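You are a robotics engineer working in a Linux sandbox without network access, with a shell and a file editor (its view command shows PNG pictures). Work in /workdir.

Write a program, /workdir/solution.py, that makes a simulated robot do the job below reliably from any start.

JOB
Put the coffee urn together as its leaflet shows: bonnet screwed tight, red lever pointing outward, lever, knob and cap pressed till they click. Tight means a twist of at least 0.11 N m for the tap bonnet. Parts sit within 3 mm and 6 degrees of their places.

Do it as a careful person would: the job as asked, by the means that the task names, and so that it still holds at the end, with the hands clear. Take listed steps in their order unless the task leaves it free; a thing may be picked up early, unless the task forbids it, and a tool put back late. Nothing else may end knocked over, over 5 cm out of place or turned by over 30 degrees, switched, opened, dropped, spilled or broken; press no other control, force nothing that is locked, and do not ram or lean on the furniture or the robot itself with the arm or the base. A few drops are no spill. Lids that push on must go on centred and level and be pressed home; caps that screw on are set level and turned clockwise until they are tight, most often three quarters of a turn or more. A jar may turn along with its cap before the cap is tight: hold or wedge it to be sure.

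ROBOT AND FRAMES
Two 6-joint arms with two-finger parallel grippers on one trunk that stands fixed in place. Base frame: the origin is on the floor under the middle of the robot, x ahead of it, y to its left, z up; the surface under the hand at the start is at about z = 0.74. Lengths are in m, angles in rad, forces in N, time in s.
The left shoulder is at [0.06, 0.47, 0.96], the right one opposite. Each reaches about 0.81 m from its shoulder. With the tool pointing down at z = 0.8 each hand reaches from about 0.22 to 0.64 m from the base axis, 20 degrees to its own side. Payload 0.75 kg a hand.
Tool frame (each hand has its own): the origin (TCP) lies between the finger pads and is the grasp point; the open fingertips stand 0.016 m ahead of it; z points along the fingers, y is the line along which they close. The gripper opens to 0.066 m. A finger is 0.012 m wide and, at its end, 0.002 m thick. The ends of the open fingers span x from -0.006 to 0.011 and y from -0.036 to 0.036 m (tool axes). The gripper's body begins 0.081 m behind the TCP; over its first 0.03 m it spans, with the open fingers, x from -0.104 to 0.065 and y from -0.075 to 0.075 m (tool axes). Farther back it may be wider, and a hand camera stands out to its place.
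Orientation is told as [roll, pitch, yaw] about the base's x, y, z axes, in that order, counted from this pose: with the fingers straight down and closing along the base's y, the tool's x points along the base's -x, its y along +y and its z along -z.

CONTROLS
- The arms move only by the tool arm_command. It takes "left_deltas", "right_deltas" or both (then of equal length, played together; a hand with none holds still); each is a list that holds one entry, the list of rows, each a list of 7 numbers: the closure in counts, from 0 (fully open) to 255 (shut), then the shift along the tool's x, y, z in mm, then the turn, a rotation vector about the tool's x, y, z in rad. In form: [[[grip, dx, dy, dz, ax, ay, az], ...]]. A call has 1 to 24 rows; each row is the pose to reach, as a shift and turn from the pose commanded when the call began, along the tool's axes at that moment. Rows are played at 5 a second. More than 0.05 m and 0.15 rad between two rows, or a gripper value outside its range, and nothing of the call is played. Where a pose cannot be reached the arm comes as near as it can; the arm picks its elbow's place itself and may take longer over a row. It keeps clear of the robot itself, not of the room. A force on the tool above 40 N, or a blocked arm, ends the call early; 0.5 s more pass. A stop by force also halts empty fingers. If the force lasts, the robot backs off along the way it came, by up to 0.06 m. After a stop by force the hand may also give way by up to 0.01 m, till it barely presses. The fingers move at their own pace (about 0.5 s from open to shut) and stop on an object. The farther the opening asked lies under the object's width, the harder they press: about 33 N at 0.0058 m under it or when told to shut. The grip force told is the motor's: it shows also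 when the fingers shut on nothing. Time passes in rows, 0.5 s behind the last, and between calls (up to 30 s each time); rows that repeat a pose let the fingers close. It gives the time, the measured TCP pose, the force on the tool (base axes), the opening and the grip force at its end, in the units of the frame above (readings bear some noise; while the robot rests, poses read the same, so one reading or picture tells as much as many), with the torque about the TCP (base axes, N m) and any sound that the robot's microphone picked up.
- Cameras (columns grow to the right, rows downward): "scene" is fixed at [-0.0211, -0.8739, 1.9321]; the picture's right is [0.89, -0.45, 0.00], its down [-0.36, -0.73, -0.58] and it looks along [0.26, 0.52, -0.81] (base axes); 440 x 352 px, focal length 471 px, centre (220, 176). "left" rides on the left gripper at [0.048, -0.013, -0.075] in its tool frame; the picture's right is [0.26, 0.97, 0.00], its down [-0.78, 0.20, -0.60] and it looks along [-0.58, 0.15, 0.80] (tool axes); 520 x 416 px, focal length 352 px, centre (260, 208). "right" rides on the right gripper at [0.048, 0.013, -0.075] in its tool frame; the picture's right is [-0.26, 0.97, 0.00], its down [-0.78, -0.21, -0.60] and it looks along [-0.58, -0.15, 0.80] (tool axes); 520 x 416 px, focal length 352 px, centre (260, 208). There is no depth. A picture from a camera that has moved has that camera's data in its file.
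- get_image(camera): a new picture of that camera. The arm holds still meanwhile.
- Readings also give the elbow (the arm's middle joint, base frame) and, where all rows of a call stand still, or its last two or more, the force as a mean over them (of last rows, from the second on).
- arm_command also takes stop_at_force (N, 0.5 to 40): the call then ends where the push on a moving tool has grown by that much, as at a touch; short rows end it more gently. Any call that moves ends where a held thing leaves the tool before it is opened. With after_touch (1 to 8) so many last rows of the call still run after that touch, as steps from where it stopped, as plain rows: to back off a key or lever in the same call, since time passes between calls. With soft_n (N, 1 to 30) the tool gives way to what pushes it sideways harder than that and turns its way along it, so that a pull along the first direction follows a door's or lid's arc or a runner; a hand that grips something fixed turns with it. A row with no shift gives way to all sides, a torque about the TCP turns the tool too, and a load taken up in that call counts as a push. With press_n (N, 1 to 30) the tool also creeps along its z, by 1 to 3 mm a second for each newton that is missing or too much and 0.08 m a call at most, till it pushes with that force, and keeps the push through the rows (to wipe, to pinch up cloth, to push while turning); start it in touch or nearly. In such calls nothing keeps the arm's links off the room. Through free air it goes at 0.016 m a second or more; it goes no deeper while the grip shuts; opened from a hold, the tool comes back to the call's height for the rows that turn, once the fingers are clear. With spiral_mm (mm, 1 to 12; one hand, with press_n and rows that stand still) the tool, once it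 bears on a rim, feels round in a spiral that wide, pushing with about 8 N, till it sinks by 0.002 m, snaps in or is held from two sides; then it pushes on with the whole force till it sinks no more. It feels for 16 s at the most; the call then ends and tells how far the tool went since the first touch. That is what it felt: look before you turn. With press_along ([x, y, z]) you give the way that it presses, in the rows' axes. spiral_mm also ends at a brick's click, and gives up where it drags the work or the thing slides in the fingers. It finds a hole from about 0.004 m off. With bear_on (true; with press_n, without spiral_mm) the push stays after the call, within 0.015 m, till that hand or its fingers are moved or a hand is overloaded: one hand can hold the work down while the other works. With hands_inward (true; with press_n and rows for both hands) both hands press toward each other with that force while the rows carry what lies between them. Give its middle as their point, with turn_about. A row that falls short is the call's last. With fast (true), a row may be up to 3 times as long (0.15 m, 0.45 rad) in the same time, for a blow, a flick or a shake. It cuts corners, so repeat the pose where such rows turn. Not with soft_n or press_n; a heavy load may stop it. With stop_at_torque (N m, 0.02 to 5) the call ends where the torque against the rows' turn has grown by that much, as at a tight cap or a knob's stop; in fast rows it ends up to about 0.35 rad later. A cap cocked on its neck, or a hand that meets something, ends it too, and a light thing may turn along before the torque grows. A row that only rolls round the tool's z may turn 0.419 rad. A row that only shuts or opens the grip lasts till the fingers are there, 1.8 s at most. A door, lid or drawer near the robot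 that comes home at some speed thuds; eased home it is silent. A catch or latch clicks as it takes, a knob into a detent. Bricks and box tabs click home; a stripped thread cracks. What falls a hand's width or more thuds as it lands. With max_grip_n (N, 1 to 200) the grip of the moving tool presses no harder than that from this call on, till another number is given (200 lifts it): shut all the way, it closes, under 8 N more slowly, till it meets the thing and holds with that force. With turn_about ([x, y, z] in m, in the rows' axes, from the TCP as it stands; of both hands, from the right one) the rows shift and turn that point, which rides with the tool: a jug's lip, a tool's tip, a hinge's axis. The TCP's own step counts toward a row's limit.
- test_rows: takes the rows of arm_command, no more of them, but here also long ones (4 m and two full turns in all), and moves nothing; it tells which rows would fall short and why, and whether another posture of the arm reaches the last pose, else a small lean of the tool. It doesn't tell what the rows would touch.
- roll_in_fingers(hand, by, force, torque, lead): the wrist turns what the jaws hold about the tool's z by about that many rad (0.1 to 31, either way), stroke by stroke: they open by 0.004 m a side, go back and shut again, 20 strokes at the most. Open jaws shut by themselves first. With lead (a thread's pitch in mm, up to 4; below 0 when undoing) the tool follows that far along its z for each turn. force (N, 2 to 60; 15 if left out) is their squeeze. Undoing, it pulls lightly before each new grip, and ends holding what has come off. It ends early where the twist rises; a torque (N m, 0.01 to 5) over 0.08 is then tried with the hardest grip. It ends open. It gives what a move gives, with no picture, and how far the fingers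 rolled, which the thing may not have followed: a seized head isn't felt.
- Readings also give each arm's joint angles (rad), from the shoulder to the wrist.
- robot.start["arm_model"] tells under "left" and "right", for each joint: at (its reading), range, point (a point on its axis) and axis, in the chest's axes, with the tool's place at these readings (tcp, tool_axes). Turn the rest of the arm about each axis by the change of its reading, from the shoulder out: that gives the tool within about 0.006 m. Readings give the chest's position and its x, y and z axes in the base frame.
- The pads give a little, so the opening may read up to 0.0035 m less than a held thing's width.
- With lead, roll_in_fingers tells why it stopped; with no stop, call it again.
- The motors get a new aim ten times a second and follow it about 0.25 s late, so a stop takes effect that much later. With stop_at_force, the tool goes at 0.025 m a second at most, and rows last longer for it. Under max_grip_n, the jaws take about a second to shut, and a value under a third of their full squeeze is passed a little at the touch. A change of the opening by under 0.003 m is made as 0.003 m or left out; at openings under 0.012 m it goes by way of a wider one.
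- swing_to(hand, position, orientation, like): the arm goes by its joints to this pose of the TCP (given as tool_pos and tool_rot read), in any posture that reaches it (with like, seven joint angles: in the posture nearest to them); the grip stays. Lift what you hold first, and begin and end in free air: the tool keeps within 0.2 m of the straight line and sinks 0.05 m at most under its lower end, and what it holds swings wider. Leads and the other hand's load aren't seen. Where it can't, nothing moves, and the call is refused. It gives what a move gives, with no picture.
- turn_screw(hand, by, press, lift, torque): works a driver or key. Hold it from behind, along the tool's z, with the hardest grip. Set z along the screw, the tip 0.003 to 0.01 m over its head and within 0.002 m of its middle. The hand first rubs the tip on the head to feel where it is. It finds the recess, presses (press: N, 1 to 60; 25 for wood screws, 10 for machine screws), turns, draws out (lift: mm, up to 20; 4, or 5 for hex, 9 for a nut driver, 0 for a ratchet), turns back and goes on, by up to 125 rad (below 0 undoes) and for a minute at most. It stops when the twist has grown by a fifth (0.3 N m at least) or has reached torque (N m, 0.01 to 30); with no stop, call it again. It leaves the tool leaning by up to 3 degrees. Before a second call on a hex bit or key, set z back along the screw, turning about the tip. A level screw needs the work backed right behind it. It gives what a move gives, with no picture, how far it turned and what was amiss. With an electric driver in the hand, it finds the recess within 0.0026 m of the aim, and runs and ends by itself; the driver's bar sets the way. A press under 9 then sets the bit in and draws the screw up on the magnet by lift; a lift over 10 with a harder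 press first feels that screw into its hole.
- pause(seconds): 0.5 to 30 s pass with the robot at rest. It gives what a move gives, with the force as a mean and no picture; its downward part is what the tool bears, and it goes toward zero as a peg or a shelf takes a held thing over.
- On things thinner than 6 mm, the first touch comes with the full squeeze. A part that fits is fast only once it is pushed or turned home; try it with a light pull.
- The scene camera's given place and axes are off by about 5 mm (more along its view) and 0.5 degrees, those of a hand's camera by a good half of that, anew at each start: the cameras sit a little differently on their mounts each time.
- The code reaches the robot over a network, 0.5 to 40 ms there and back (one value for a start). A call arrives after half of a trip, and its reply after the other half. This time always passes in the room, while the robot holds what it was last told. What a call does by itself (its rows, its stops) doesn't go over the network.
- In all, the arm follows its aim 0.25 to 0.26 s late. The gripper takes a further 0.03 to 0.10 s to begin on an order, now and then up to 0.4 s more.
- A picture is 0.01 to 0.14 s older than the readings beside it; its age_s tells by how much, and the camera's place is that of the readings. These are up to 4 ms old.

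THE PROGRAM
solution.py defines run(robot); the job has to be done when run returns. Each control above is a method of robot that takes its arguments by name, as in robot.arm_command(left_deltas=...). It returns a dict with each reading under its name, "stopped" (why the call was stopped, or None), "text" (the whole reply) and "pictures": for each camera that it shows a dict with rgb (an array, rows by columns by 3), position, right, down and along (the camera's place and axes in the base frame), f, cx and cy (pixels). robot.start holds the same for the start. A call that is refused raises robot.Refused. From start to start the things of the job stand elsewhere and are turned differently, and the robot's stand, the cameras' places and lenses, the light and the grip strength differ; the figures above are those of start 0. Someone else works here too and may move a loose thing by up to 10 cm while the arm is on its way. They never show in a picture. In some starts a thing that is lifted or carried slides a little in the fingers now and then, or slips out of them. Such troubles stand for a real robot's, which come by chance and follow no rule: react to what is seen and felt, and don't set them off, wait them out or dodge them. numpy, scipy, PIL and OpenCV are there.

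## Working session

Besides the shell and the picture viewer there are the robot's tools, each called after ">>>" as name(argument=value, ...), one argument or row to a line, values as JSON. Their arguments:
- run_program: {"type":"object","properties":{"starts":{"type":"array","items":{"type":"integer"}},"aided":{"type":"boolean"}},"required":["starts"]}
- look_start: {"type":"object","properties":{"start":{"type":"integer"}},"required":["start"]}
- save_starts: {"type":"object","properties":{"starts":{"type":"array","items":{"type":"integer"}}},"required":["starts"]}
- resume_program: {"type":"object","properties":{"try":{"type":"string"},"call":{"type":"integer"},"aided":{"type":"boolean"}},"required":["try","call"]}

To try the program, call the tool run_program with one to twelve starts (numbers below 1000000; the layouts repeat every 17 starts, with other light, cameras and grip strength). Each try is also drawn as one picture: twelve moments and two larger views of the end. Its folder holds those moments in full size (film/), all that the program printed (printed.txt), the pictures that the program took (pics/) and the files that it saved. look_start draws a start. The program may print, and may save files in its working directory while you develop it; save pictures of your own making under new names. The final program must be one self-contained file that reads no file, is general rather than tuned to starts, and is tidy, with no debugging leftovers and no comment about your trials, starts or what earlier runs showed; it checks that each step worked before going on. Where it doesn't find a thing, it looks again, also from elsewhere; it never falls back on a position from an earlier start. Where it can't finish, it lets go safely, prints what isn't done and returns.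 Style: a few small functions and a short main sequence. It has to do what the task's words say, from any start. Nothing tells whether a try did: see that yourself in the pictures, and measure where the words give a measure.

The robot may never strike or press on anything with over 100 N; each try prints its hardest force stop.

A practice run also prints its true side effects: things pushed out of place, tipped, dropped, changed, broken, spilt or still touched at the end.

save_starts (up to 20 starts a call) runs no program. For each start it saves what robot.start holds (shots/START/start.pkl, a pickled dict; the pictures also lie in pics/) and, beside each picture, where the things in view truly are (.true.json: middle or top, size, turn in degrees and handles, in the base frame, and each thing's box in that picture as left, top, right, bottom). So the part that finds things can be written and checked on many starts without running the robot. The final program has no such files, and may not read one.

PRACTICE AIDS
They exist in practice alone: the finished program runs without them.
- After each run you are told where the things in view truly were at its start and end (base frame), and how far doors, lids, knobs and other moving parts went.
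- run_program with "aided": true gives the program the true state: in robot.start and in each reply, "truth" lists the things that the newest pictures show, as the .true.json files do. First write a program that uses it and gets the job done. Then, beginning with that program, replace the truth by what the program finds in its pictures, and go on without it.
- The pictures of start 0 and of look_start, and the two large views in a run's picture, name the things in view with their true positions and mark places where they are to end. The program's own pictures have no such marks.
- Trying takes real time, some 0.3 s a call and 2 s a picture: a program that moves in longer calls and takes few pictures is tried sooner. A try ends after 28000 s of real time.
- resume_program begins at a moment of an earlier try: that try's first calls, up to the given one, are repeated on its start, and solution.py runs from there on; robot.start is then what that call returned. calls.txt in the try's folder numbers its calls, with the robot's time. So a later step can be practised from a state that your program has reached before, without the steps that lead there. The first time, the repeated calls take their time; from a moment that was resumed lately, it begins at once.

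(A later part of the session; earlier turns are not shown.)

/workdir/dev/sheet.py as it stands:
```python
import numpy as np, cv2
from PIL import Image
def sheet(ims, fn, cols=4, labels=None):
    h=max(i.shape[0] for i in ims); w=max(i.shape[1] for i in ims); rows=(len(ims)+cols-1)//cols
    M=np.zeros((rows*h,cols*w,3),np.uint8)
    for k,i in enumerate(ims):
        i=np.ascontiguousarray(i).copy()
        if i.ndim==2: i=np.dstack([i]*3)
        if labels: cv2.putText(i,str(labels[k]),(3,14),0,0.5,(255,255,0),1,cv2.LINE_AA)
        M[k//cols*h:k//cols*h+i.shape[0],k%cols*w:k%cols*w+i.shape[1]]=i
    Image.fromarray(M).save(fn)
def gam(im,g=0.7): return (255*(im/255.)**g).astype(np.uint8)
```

View /workdir/view/a.png

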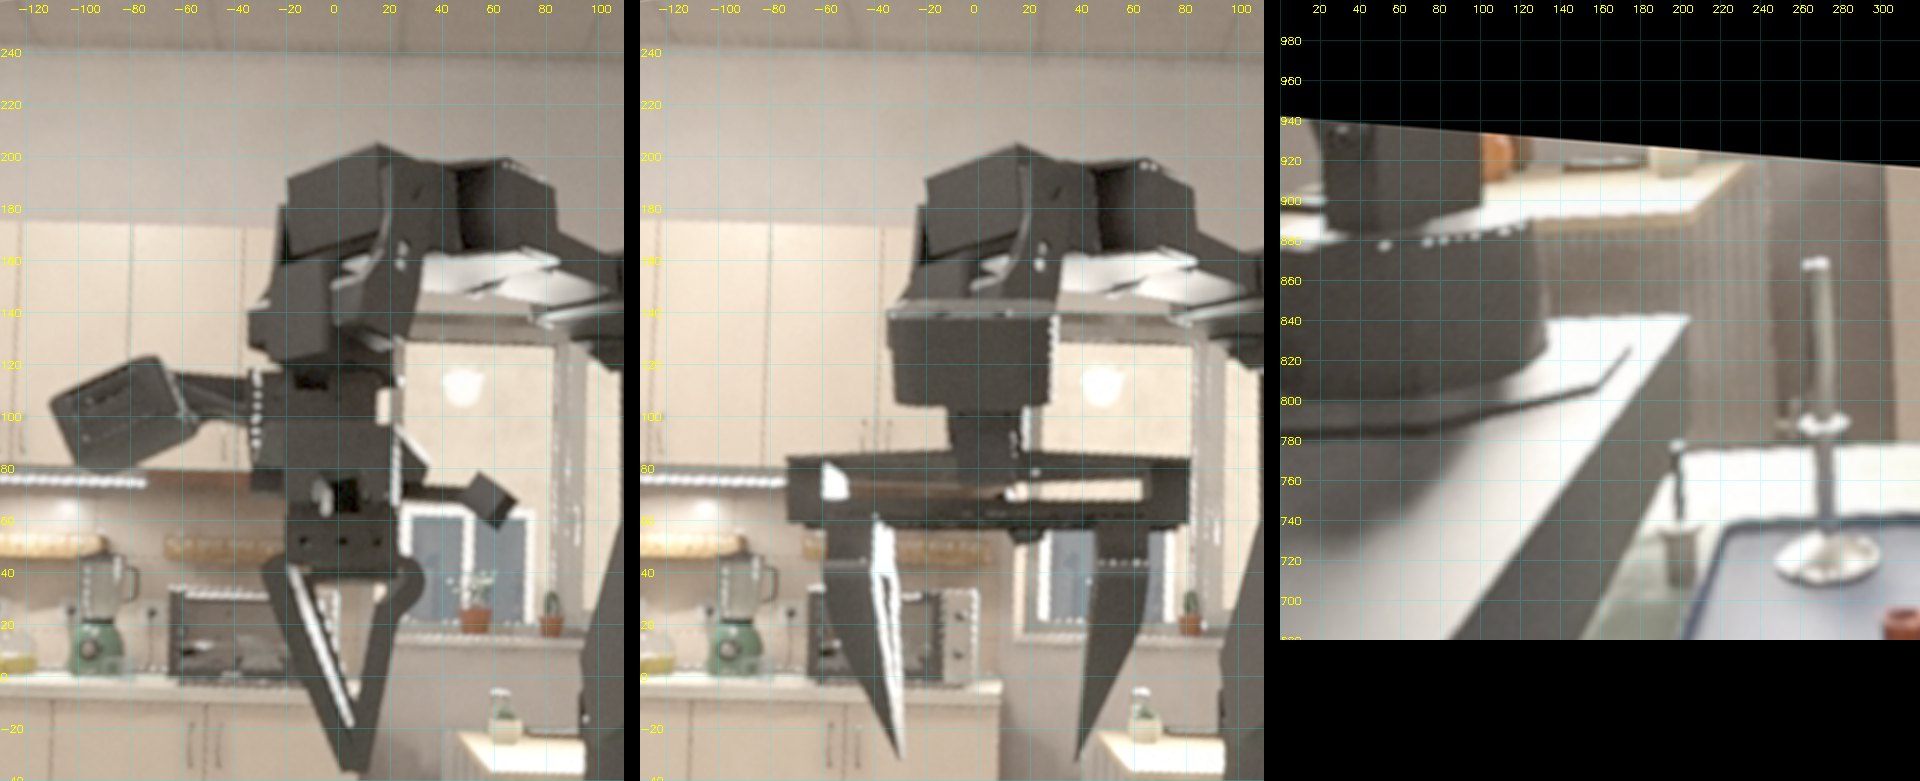

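```bash
cd /workdir
python3 -c "
import sys,pickle,glob; sys.path.insert(0,'dev')
from sheet import *
L=pickle.load(open('runs/009_start2/log.pkl','rb'))
ims=[]
for i in (0,2,3,6,8,9):
    im=gam(L[i]['pic']['rgb'],.5).copy();ov=im.copy()
    for x in range(0,520,40): cv2.line(ov,(x,0),(x,416),(0,255,255))
    for x in range(0,416,40): cv2.line(ov,(0,x),(520,x),(0,255,255))
    ims.append(cv2.addWeighted(im,.85,ov,.15,0))
sheet(ims,'view/a.png',3)
"
```

```text
(no output)
```

View /workdir/view/a.png

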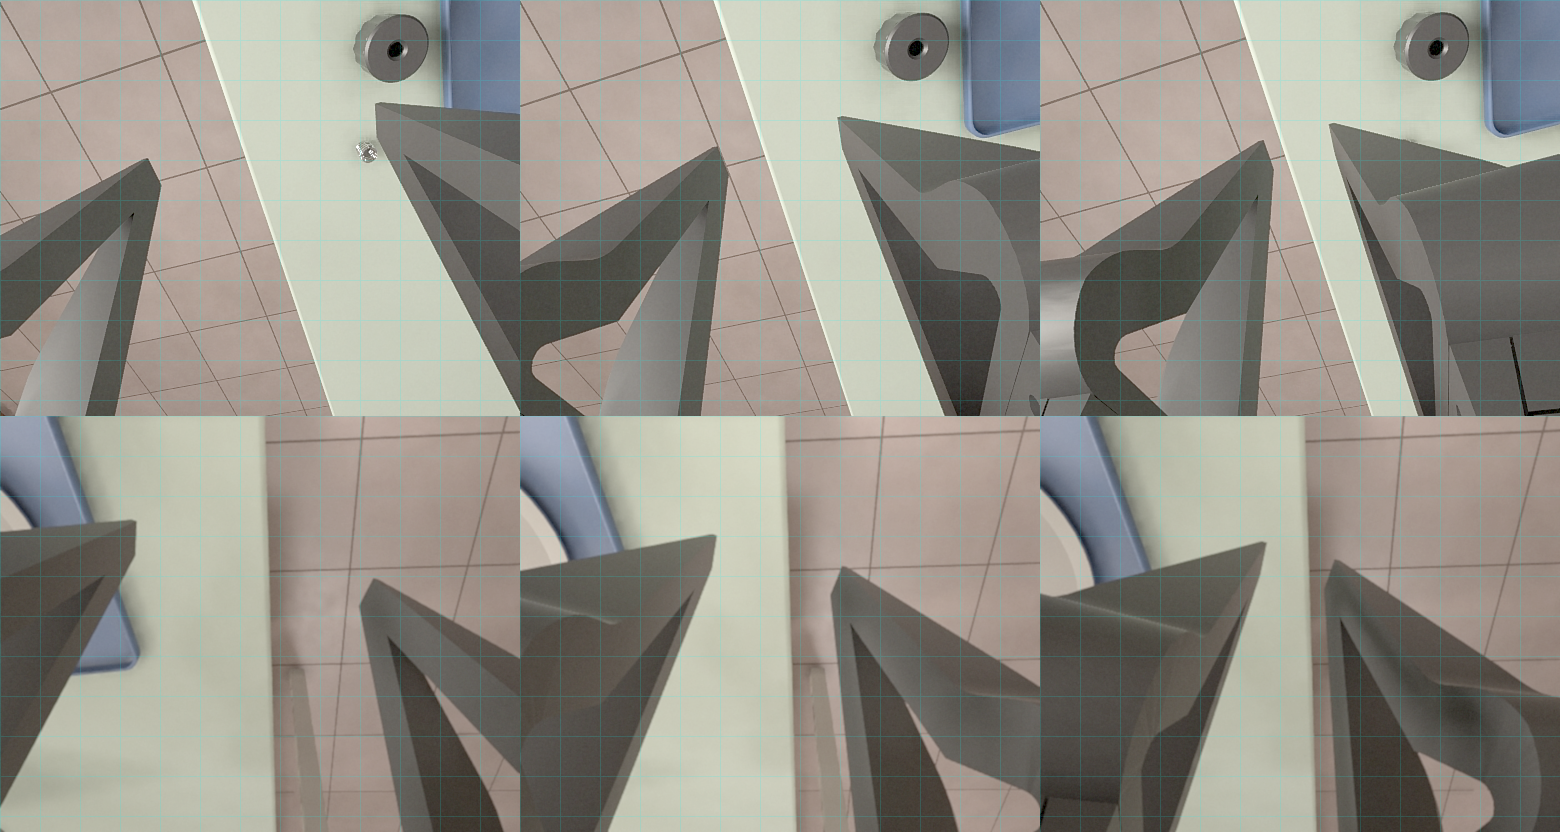

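```bash
cd /workdir; ls; ls dev runs; cat dev/kin.py dev/base.py
```

```text
dev
pics
runs
shots
solution.py
start0
view
dev:
ba.py
ba0.pkl
ba1.pkl
ba2.py
base.py
crop.py
e1.py
e2.py
e3.py
e4.py
em.py
geo.py
kin.py
lens.py
lst.py
ortho.py
ov.py
shapes0.py
sheet.py
upr.py

runs:
002_start1
003_start0
004_start0
005_start0
006_start0
007_start0
008_start0
009_start2
import numpy as np
from scipy.spatial.transform import Rotation as Rot
def Rz(a): c, s = np.cos(a), np.sin(a); return np.array([[c, -s, 0], [s, c, 0], [0, 0, 1]])
def Ry(a): c, s = np.cos(a), np.sin(a); return np.array([[c, 0, s], [0, 1, 0], [-s, 0, c]])
def Rx(a): c, s = np.cos(a), np.sin(a); return np.array([[1, 0, 0], [0, c, -s], [0, s, c]])
def wrap(a): return (a + np.pi) % (2 * np.pi) - np.pi
LO = np.array([-3.054, -1.815, 0.035, -3.054, -1.832, -3.054]); HI = np.array([3.054, 1.221, 3.106, 3.054, 2.199, 3.054])
def shoulder(name): return np.array([0.06, 0.47 if name == 'left' else -0.47, 0.96])
def fk(name, q):
    sg = -1 if name == 'left' else 1
    R = Rz(sg * q[0]) @ Ry(q[1]); e = shoulder(name) + R @ [0.05955, 0, 0.3]
    R = R @ Ry(q[2]); w = e + R @ [0, 0, 0.3]
    R = R @ Rz(sg * q[3]) @ Ry(q[4]) @ Rz(sg * q[5])
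    return w + R[:, 2] * 0.1997, R, e, w
def ik(name, p, R, flip=False):
    sg = -1 if name == 'left' else 1
    w = p - 0.1997 * R[:, 2] - shoulder(name)
    yaw = np.arctan2(w[1], w[0]); r = np.hypot(w[0], w[1]); D = np.linalg.norm(w)
    a, b, off = np.hypot(0.05955, 0.3), 0.3, np.arctan2(0.05955, 0.3)
    c = (D * D - a * a - b * b) / (2 * a * b)
    if abs(c) > 1: return None
    bend = np.arccos(c)
    q2 = np.arctan2(r, w[2]) - np.arctan2(b * np.sin(bend), a + b * np.cos(bend)) - off
    q3 = bend + off
    M = (Rz(yaw) @ Ry(q2 + q3)).T @ R
    q5 = np.arccos(np.clip(M[2, 2], -1, 1)); q4 = sg * np.arctan2(M[1, 2], M[0, 2]); q6 = sg * np.arctan2(M[2, 1], -M[2, 0])
    if flip: q4, q5, q6 = wrap(q4 + np.pi), -q5, wrap(q6 + np.pi)
    q = np.array([sg * yaw, q2, q3, q4, q5, q6])
    return q if np.all(q > LO) and np.all(q < HI) else None
import numpy as np, pickle, time
from scipy.spatial.transform import Rotation as Rot
R0 = np.diag([-1.0, 1.0, -1.0])
def rpy2R(r): return Rot.from_euler('xyz', r).as_matrix() @ R0
def R2rpy(R): return Rot.from_matrix(R @ R0).as_euler('xyz')
class Arm:
    def __init__(s, robot, name):
        s.robot, s.name, s.grip = robot, name, 0
        s.take(robot.start)
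    def take(s, r):
        s.r = r
        s.p = np.array(r[s.name + '_tool_pos']); s.R = rpy2R(r[s.name + '_tool_rot'])
        s.f = np.array(r[s.name + '_contact_force']); s.w = r[s.name + '_gripper_width']
        s.q = np.array(r[s.name + '_joint angles']); s.tq = np.array(r[s.name + '_wrist_torque'])
        return r
    def rows(s, rows, **kw):
        return s.take(s.robot.arm_command(**{s.name + '_deltas': [[list(map(float, x)) for x in rows]]}, **kw))
    def go(s, p, R=None, step=0.04, turn=0.12, **kw):
        R = s.R if R is None else R
        d = s.R.T @ (np.array(p) - s.p); a = Rot.from_matrix(s.R.T @ R).as_rotvec()
        n = int(max(1, np.ceil(np.linalg.norm(d) / step), np.ceil(np.linalg.norm(a) / turn)))
        m = min(n, 24)
        r = s.rows([[s.grip, *(d * 1000 * k / n), *(a * k / n)] for k in range(1, m + 1)], **kw)
        return s.go(p, R, step, turn, **kw) if n > m else r
    def look(s):
        s.lr = s.robot.get_image(camera=s.name)
        return s.lr['pictures'][s.name]
def cam_pose(arm, eye, target, up=None):
    """tool pose that puts the camera at eye looking at target"""
    sg = 1 if arm == 'left' else -1
    along_t = np.array([-0.58, 0.15 * sg, 0.80]); along_t /= np.linalg.norm(along_t)
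    right_t = np.array([0.26 * sg, 0.97, 0]); right_t -= along_t * (along_t @ right_t); right_t /= np.linalg.norm(right_t)
    Ct = np.c_[right_t, np.cross(along_t, right_t), along_t]
    a = np.array(target, float) - eye; a /= np.linalg.norm(a)
    r = np.cross([0, 0, 1], a) if up is None else np.cross(up, a); r /= np.linalg.norm(r)
    C = np.c_[r, np.cross(a, r), a]
    R = C @ Ct.T
    return np.array(eye) - R @ np.array([0.048, -0.013 * sg, -0.075]), R
```

```bash
cd /workdir; cat dev/geo.py; cat dev/shapes0.py; cat dev/e4.py
```

```text
import numpy as np, cv2
from kin import *
from scipy.spatial.transform import Rotation as Rot
def rotv(v): return Rot.from_rotvec(v).as_matrix()
class Cam:
    def __init__(s, pic, p=None, R=None):
        s.f, s.c = pic['f'], np.array([pic['cx'], pic['cy']]) - 0.5
        s.p = np.array(pic['position']) if p is None else p
        s.R = Rot.from_matrix(np.c_[pic['right'], pic['down'], pic['along']]).as_matrix() if R is None else R
        s.pic = pic
    def moved(s, d): return Cam(s.pic, s.p + d[:3], rotv(d[3:]) @ s.R)
    def px(s, P):
        Q = (P - s.p) @ s.R
        return s.c + s.f * Q[..., :2] / np.maximum(Q[..., 2:], 1e-3)
    def ray(s, uv):
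        uv = np.asarray(uv, float); return np.concatenate([(uv - s.c) / s.f, np.ones(uv.shape[:-1] + (1,))], -1) @ s.R.T
    def hit(s, uv, z):
        d = s.ray(uv); return s.p + d * ((z - s.p[2]) / d[..., 2])[..., None]
def blocked(prof, P, eye, eps=4e-4):
    """which points (object frame) are hidden from eye by the solid of revolution"""
    D = eye - P; L = np.linalg.norm(D, axis=1); D = D / L[:, None]
    r0, z0 = prof[:-1].T; dr, dz = np.diff(prof, axis=0).T
    flat = np.abs(dz) < 1e-7
    k = dr / np.where(flat, 1, dz)
    px, py, pz = P.T[:, :, None]; dx, dy, dzz = D.T[:, :, None]
    g = r0 + k * (pz - z0); h = k * dzz
    a = dx * dx + dy * dy - h * h; b = px * dx + py * dy - g * h; c = px * px + py * py - g * g
    disc = b * b - a * c; sq = np.sqrt(np.maximum(disc, 0)); a = np.where(np.abs(a) < 1e-12, 1e-12, a)
    out = np.zeros((len(P), len(r0)), bool)
    for sg in (-1, 1):
        t = (-b + sg * sq) / a; u = (pz + t * dzz - z0) / np.where(flat, 1, dz)
        out |= ~flat & (disc > 1e-12) & (t > eps) & (t < L[:, None]) & (u >= 0) & (u <= 1)
    t = (z0 - pz) / np.where(np.abs(dzz) < 1e-9, 1e-9, dzz); r = np.hypot(px + t * dx, py + t * dy)
    out |= flat & (t > eps) & (t < L[:, None]) & ((r - r0) * (r - r0 - dr) <= 0)
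    return out.any(1)
def outline(prof, eye, step):
    """visible creases and silhouettes: points, tangents, (vertex index a, b, mix, angle)"""
    I = []
    rho, phi = np.hypot(*eye[:2]), np.arctan2(eye[1], eye[0])
    for i, (r, z) in enumerate(prof):
        if r > 1e-6:
            n = int(np.clip(2 * np.pi * r / step, 12, 160)); I.append(np.c_[np.full(n, i), np.full(n, i), np.zeros(n), phi + np.arange(n) * 2 * np.pi / n])
        if i and prof[i][1] - prof[i - 1][1] > 1e-3:
            ra, za = prof[i - 1]; c = (ra + (r - ra) * (eye[2] - za) / (z - za)) / rho
            if abs(c) < 1:
                n = int(np.clip((z - za) / step, 1, 40))
                for sg in (-1, 1): I.append(np.c_[np.full(n, i - 1), np.full(n, i), (np.arange(n) + .5) / n, np.full(n, phi + sg * np.arccos(c))])
    I = np.vstack(I); P, T = points(prof, I)
    ok = ~blocked(prof, P + np.where(I[:, :1] != I[:, 1:2], 3e-5, 0) * np.c_[np.cos(I[:, 3]), np.sin(I[:, 3]), 0 * I[:, 3]], eye)
    return P[ok], T[ok], I[ok]
def points(prof, I):
    a, b = prof[I[:, 0].astype(int)], prof[I[:, 1].astype(int)]; m = a + (b - a) * I[:, 2:3]; c, s = np.cos(I[:, 3]), np.sin(I[:, 3])
    P = np.c_[m[:, 0] * c, m[:, 0] * s, m[:, 1]]; d = b - a
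    T = np.where(I[:, :1] == I[:, 1:2], np.c_[-s, c, 0 * s], np.c_[d[:, 0] * c, d[:, 0] * s, d[:, 1]])
    return P, T / np.linalg.norm(T, axis=1)[:, None]
def rrect(hx, hy, r, z, step):
    P = []
    for k, (sx, sy) in enumerate([(1, 1), (-1, 1), (-1, -1), (1, -1)]):
        a = k * np.pi / 2 + np.linspace(0, np.pi / 2, 6); P += list(np.c_[sx * (hx - r) + r * np.cos(a), sy * (hy - r) + r * np.sin(a)])
    P = np.array(P + P[:1]); s = np.r_[0, np.cumsum(np.linalg.norm(np.diff(P, axis=0), axis=1))]
    f = lambda t: np.c_[np.interp(t, s, P[:, 0]), np.interp(t, s, P[:, 1]), np.full(len(t), z)]
    t = np.arange(0, s[-1] - 1e-4, step); T = f(t + 1e-4) - f(t)
    return f(t), T / np.linalg.norm(T, axis=1)[:, None]
def draw(im, uv, scale=1, col=(255, 255, 0), rad=0):
    for u, v in uv:
        if abs(u) < 5000 and abs(v) < 5000: cv2.circle(im, (int(round((u + .5) * scale - .5)), int(round((v + .5) * scale - .5))), rad, col, -1)
def gradients(rgb, sigma=0.8):
    im = cv2.GaussianBlur(np.sqrt(rgb.astype(np.float32) + 4), (0, 0), sigma) * 16
    return cv2.Sobel(im, -1, 1, 0, ksize=1) / 2, cv2.Sobel(im, -1, 0, 1, ksize=1) / 2
def sample(im, uv):
    s = uv.shape[:-1]; uv = uv.reshape(-1, 2).astype(np.float32); n = len(uv); pad = -n % 1024
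    uv = np.r_[uv, np.zeros((pad, 2), np.float32)].reshape(-1, 1024, 2)
    out = cv2.remap(im, uv, None, cv2.INTER_LINEAR)
    return out.reshape(n + pad, -1)[:n].reshape(s + (-1,))
def strength(G, uv, n):
    gx, gy = sample(G[0], uv), sample(G[1], uv)
    a = np.sqrt(((gx * n[..., :1] + gy * n[..., 1:]) ** 2).mean(-1)); b = np.sqrt(((gx * n[..., 1:] - gy * n[..., :1]) ** 2).mean(-1))
    return np.maximum(a - b, 0)
def normals(cam, P, T):
    uv = cam.px(P); t = cam.px(P + T * 1e-4) - uv; t /= np.linalg.norm(t, axis=1)[:, None] + 1e-12
    return uv, np.c_[-t[:, 1], t[:, 0]]
def match(G, uv, n, reach):
    d = np.arange(-reach - .5, reach + .51, 0.5)
    E = strength(G, uv[:, None] + n[:, None] * d[:, None], n[:, None])
    peak = (E[:, 1:-1] >= E[:, :-2]) & (E[:, 1:-1] > E[:, 2:])
    sc = np.where(peak, E[:, 1:-1] / (E[:, 1:-1] + 4) * np.exp(-0.5 * (d[1:-1] / (0.6 * reach)) ** 2), 0)
    k = sc.argmax(1) + 1; i = np.arange(len(k)); a, b, c = E[i, k - 1], E[i, k], E[i, k + 1]
    return d[k] + 0.25 * (a - c) / np.minimum(a - 2 * b + c, -1e-6), np.where(sc.max(1) > 0, b, 0)
def pull(cam, P, n):
    Q = (P - cam.p) @ cam.R
    return (np.c_[n, -(n * Q[:, :2]).sum(1) / Q[:, 2]] * (cam.f / Q[:, 2:])) @ cam.R.T
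import numpy as np
S = {
'tap plunger': [(0,0),(6.5,0),(8,1.5),(8,26),(11.5,26),(11.5,30),(3.2,30),(3.2,65),(2.2,66),(0,66)],
'gauge seal': [(6.3,0),(8.5,0),(10,2),(10,26),(9,27),(7.5,27),(6.3,26),(6.3,0)],
'gauge cap': [(0,0),(10,0),(10,15),(8.5,17),(0,17)],
'tap bonnet': [(0,0),(18,0),(19,33),(18,34),(6,34),(4,32),(4,20),(0,20)],
'pump tube': [(0,0),(23,0),(25,2),(25,4),(5.5,14),(5.5,64),(11,64),(11,67),(5.5,67),(5.5,144),(3.5,146),(0,146)],
'grounds basket': [(0,0),(54,0),(55,2),(55,48),(52.5,48),(52.5,3),(9,3),(9,44),(6.3,44),(6.3,1),(0,1)],
'water spreader': [(0,0),(57,0),(57,3),(11,3),(11,19),(6.3,19),(6.3,1),(0,1)],
'urn lid': [(0,0),(74,0),(74,8),(83,8),(83,10),(18,26),(18,39),(14.5,39),(13,37.5),(13,20),(0,20)],
'sight knob': [(0,0),(13,0),(13,10),(18,14),(18,24),(13,29),(0,29)],
'tap spring': [(4.5,0),(6.5,0),(6.5,16),(4.5,16),(4.5,0)],
'gauge tube': [(0,0),(6,0),(6,122),(0,122)],
'holder': [(0,0),(9.5,0),(9.5,26),(6.6,26),(6.6,1),(0,1)],
'coffee urn': [(0,8),(87,8),(87,28),(80,30),(80,175),(77,175),(77,35),(0,35)],
'tap': [(0,17),(5,17),(5,30),(13,30),(13,40),(15,42),(15,74),(10.5,74),(9,72.5),(9,45),(0,45)],
'gauge': [(0,28),(14,28),(14,36),(15,38),(15,55),(12,55),(10.5,53.5),(10.5,38),(0,38)],
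}
S = {k: np.array(v, float) / 1000 for k, v in S.items()}
LOG = []
def swing(arm, p, R):
    q = ik(arm.name, np.array(p), R)
    if q is None: print('no ik', p); return False
    try: arm.take(arm.robot.swing_to(hand=arm.name, position=list(p), orientation=list(R2rpy(R)), like=list(np.insert(q, 2, 0))))
    except arm.robot.Refused as e: print(e, p); return False
    return True
def snap(arm, tag):
    pic = arm.look()
    LOG.append(dict(tag=tag, arm=arm.name, pic=pic, r={k: v for k, v in arm.r.items() if k not in ('pictures',)}, truth=arm.lr.get('truth')))
    pickle.dump(LOG, open('log.pkl', 'wb'))
def tool(az, tilt, roll=0): return Rz(az) @ Ry(-tilt) @ R0 @ Rz(roll)
def run(robot):
    A = Arm(robot, 'right'); L = Arm(robot, 'left')
    swing(L, [0.3, 0.4, 1.05], R0); swing(A, [0.3, -0.35, 1.05], R0)
    swing(A, [0.45, -0.62, 0.93], tool(0, -0.1)); swing(L, [0.45, 0.55, 0.9], tool(-0.3, -0.1))
    for arm in (A, L):
        for g in (0, 60, 120, 180, 220, 255):
            arm.rows([[g, 0, 0, 0, 0, 0, 0]] * 3); snap(arm, 'grip'); print(g, arm.w)
        arm.rows([[0, 0, 0, 0, 0, 0, 0]] * 3)
    swing(A, [0.4, -0.5, 1.05], R0); swing(L, [0.35, 0.4, 1.08], R0)
    swing(L, [0.27, 0.1, 1.03], tool(-1.57, 1.0))
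    for az in (0, 0.8, 1.57):
        swing(A, [0.27, -0.17, 1.0], tool(az, 0)); L.r = A.r; snap(L, 'other')
    swing(A, [0.27, -0.17, 1.0], tool(-1.57, 0)); L.r = A.r; snap(L, 'other')
    swing(A, [0.3, -0.4, 1.05], tool(0, 0))
    swing(L, [0.3, 0.15, 0.95], tool(-1.9, 0.3)); snap(L, 'platform')
    swing(L, [0.3, 0.3, 1.05], tool(0, 0))
    swing(A, [0.3, -0.4, 1.0], tool(-2.2, 0.0)); snap(A, 'platform')
    swing(A, [0.3, -0.35, 1.0], tool(2.6, 0.0)); snap(A, 'platform')
    swing(A, [0.3, -0.35, 1.05], tool(0.8, 0.0))
    swing(A, [0.425, -0.035, 0.97], tool(0.85, 0.0)); snap(A, 'inside')
    swing(A, [0.42, -0.06, 0.97], tool(0.85, -0.1)); snap(A, 'inside')
    swing(A, [0.3, -0.3, 1.05], tool(0.8, 0.0))
    swing(L, [0.42, 0.04, 0.96], tool(-0.9, -0.1)); snap(L, 'inside')
    swing(L, [0.25, 0.2, 1.0], tool(-0.9, 0.3))
    u = np.array([0.417, -0.031, 0]); Ru = Rz(np.radians(-98)); tap = u + Ru @ [-0.026, 0.0305 - 0.133, 0.811]
    swing(L, tap + [-0.02, 0.14, 0.04], tool(-1.2, 0.6)); snap(L, 'tap')
    R = tool(0.9, 0.5); p = tap - R[:, 2] * 0.016
    swing(A, p + [0, -0.05, 0.2], R); A.grip = 255
    A.go(p + [0, 0, 0.03], R); A.go(p + [0, 0, 0.015], R); snap(L, 'press')
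    for k in range(12):
        d = A.R.T @ [0, 0, -4]
        A.rows([[255, *d, 0, 0, 0]] * 3); t = None
        if k in (5, 7, 9, 11):
            snap(L, 'press'); t = [(x['centre'], x['tilt']) for x in L.lr['truth'] if x['name'] == 'coffee urn']
        print(k, A.p, A.f, A.r['stopped'], t)
        if t and t[0][1] > 3: break
    A.go(A.p + [0, 0, 0.08], A.R); snap(L, 'press')
```

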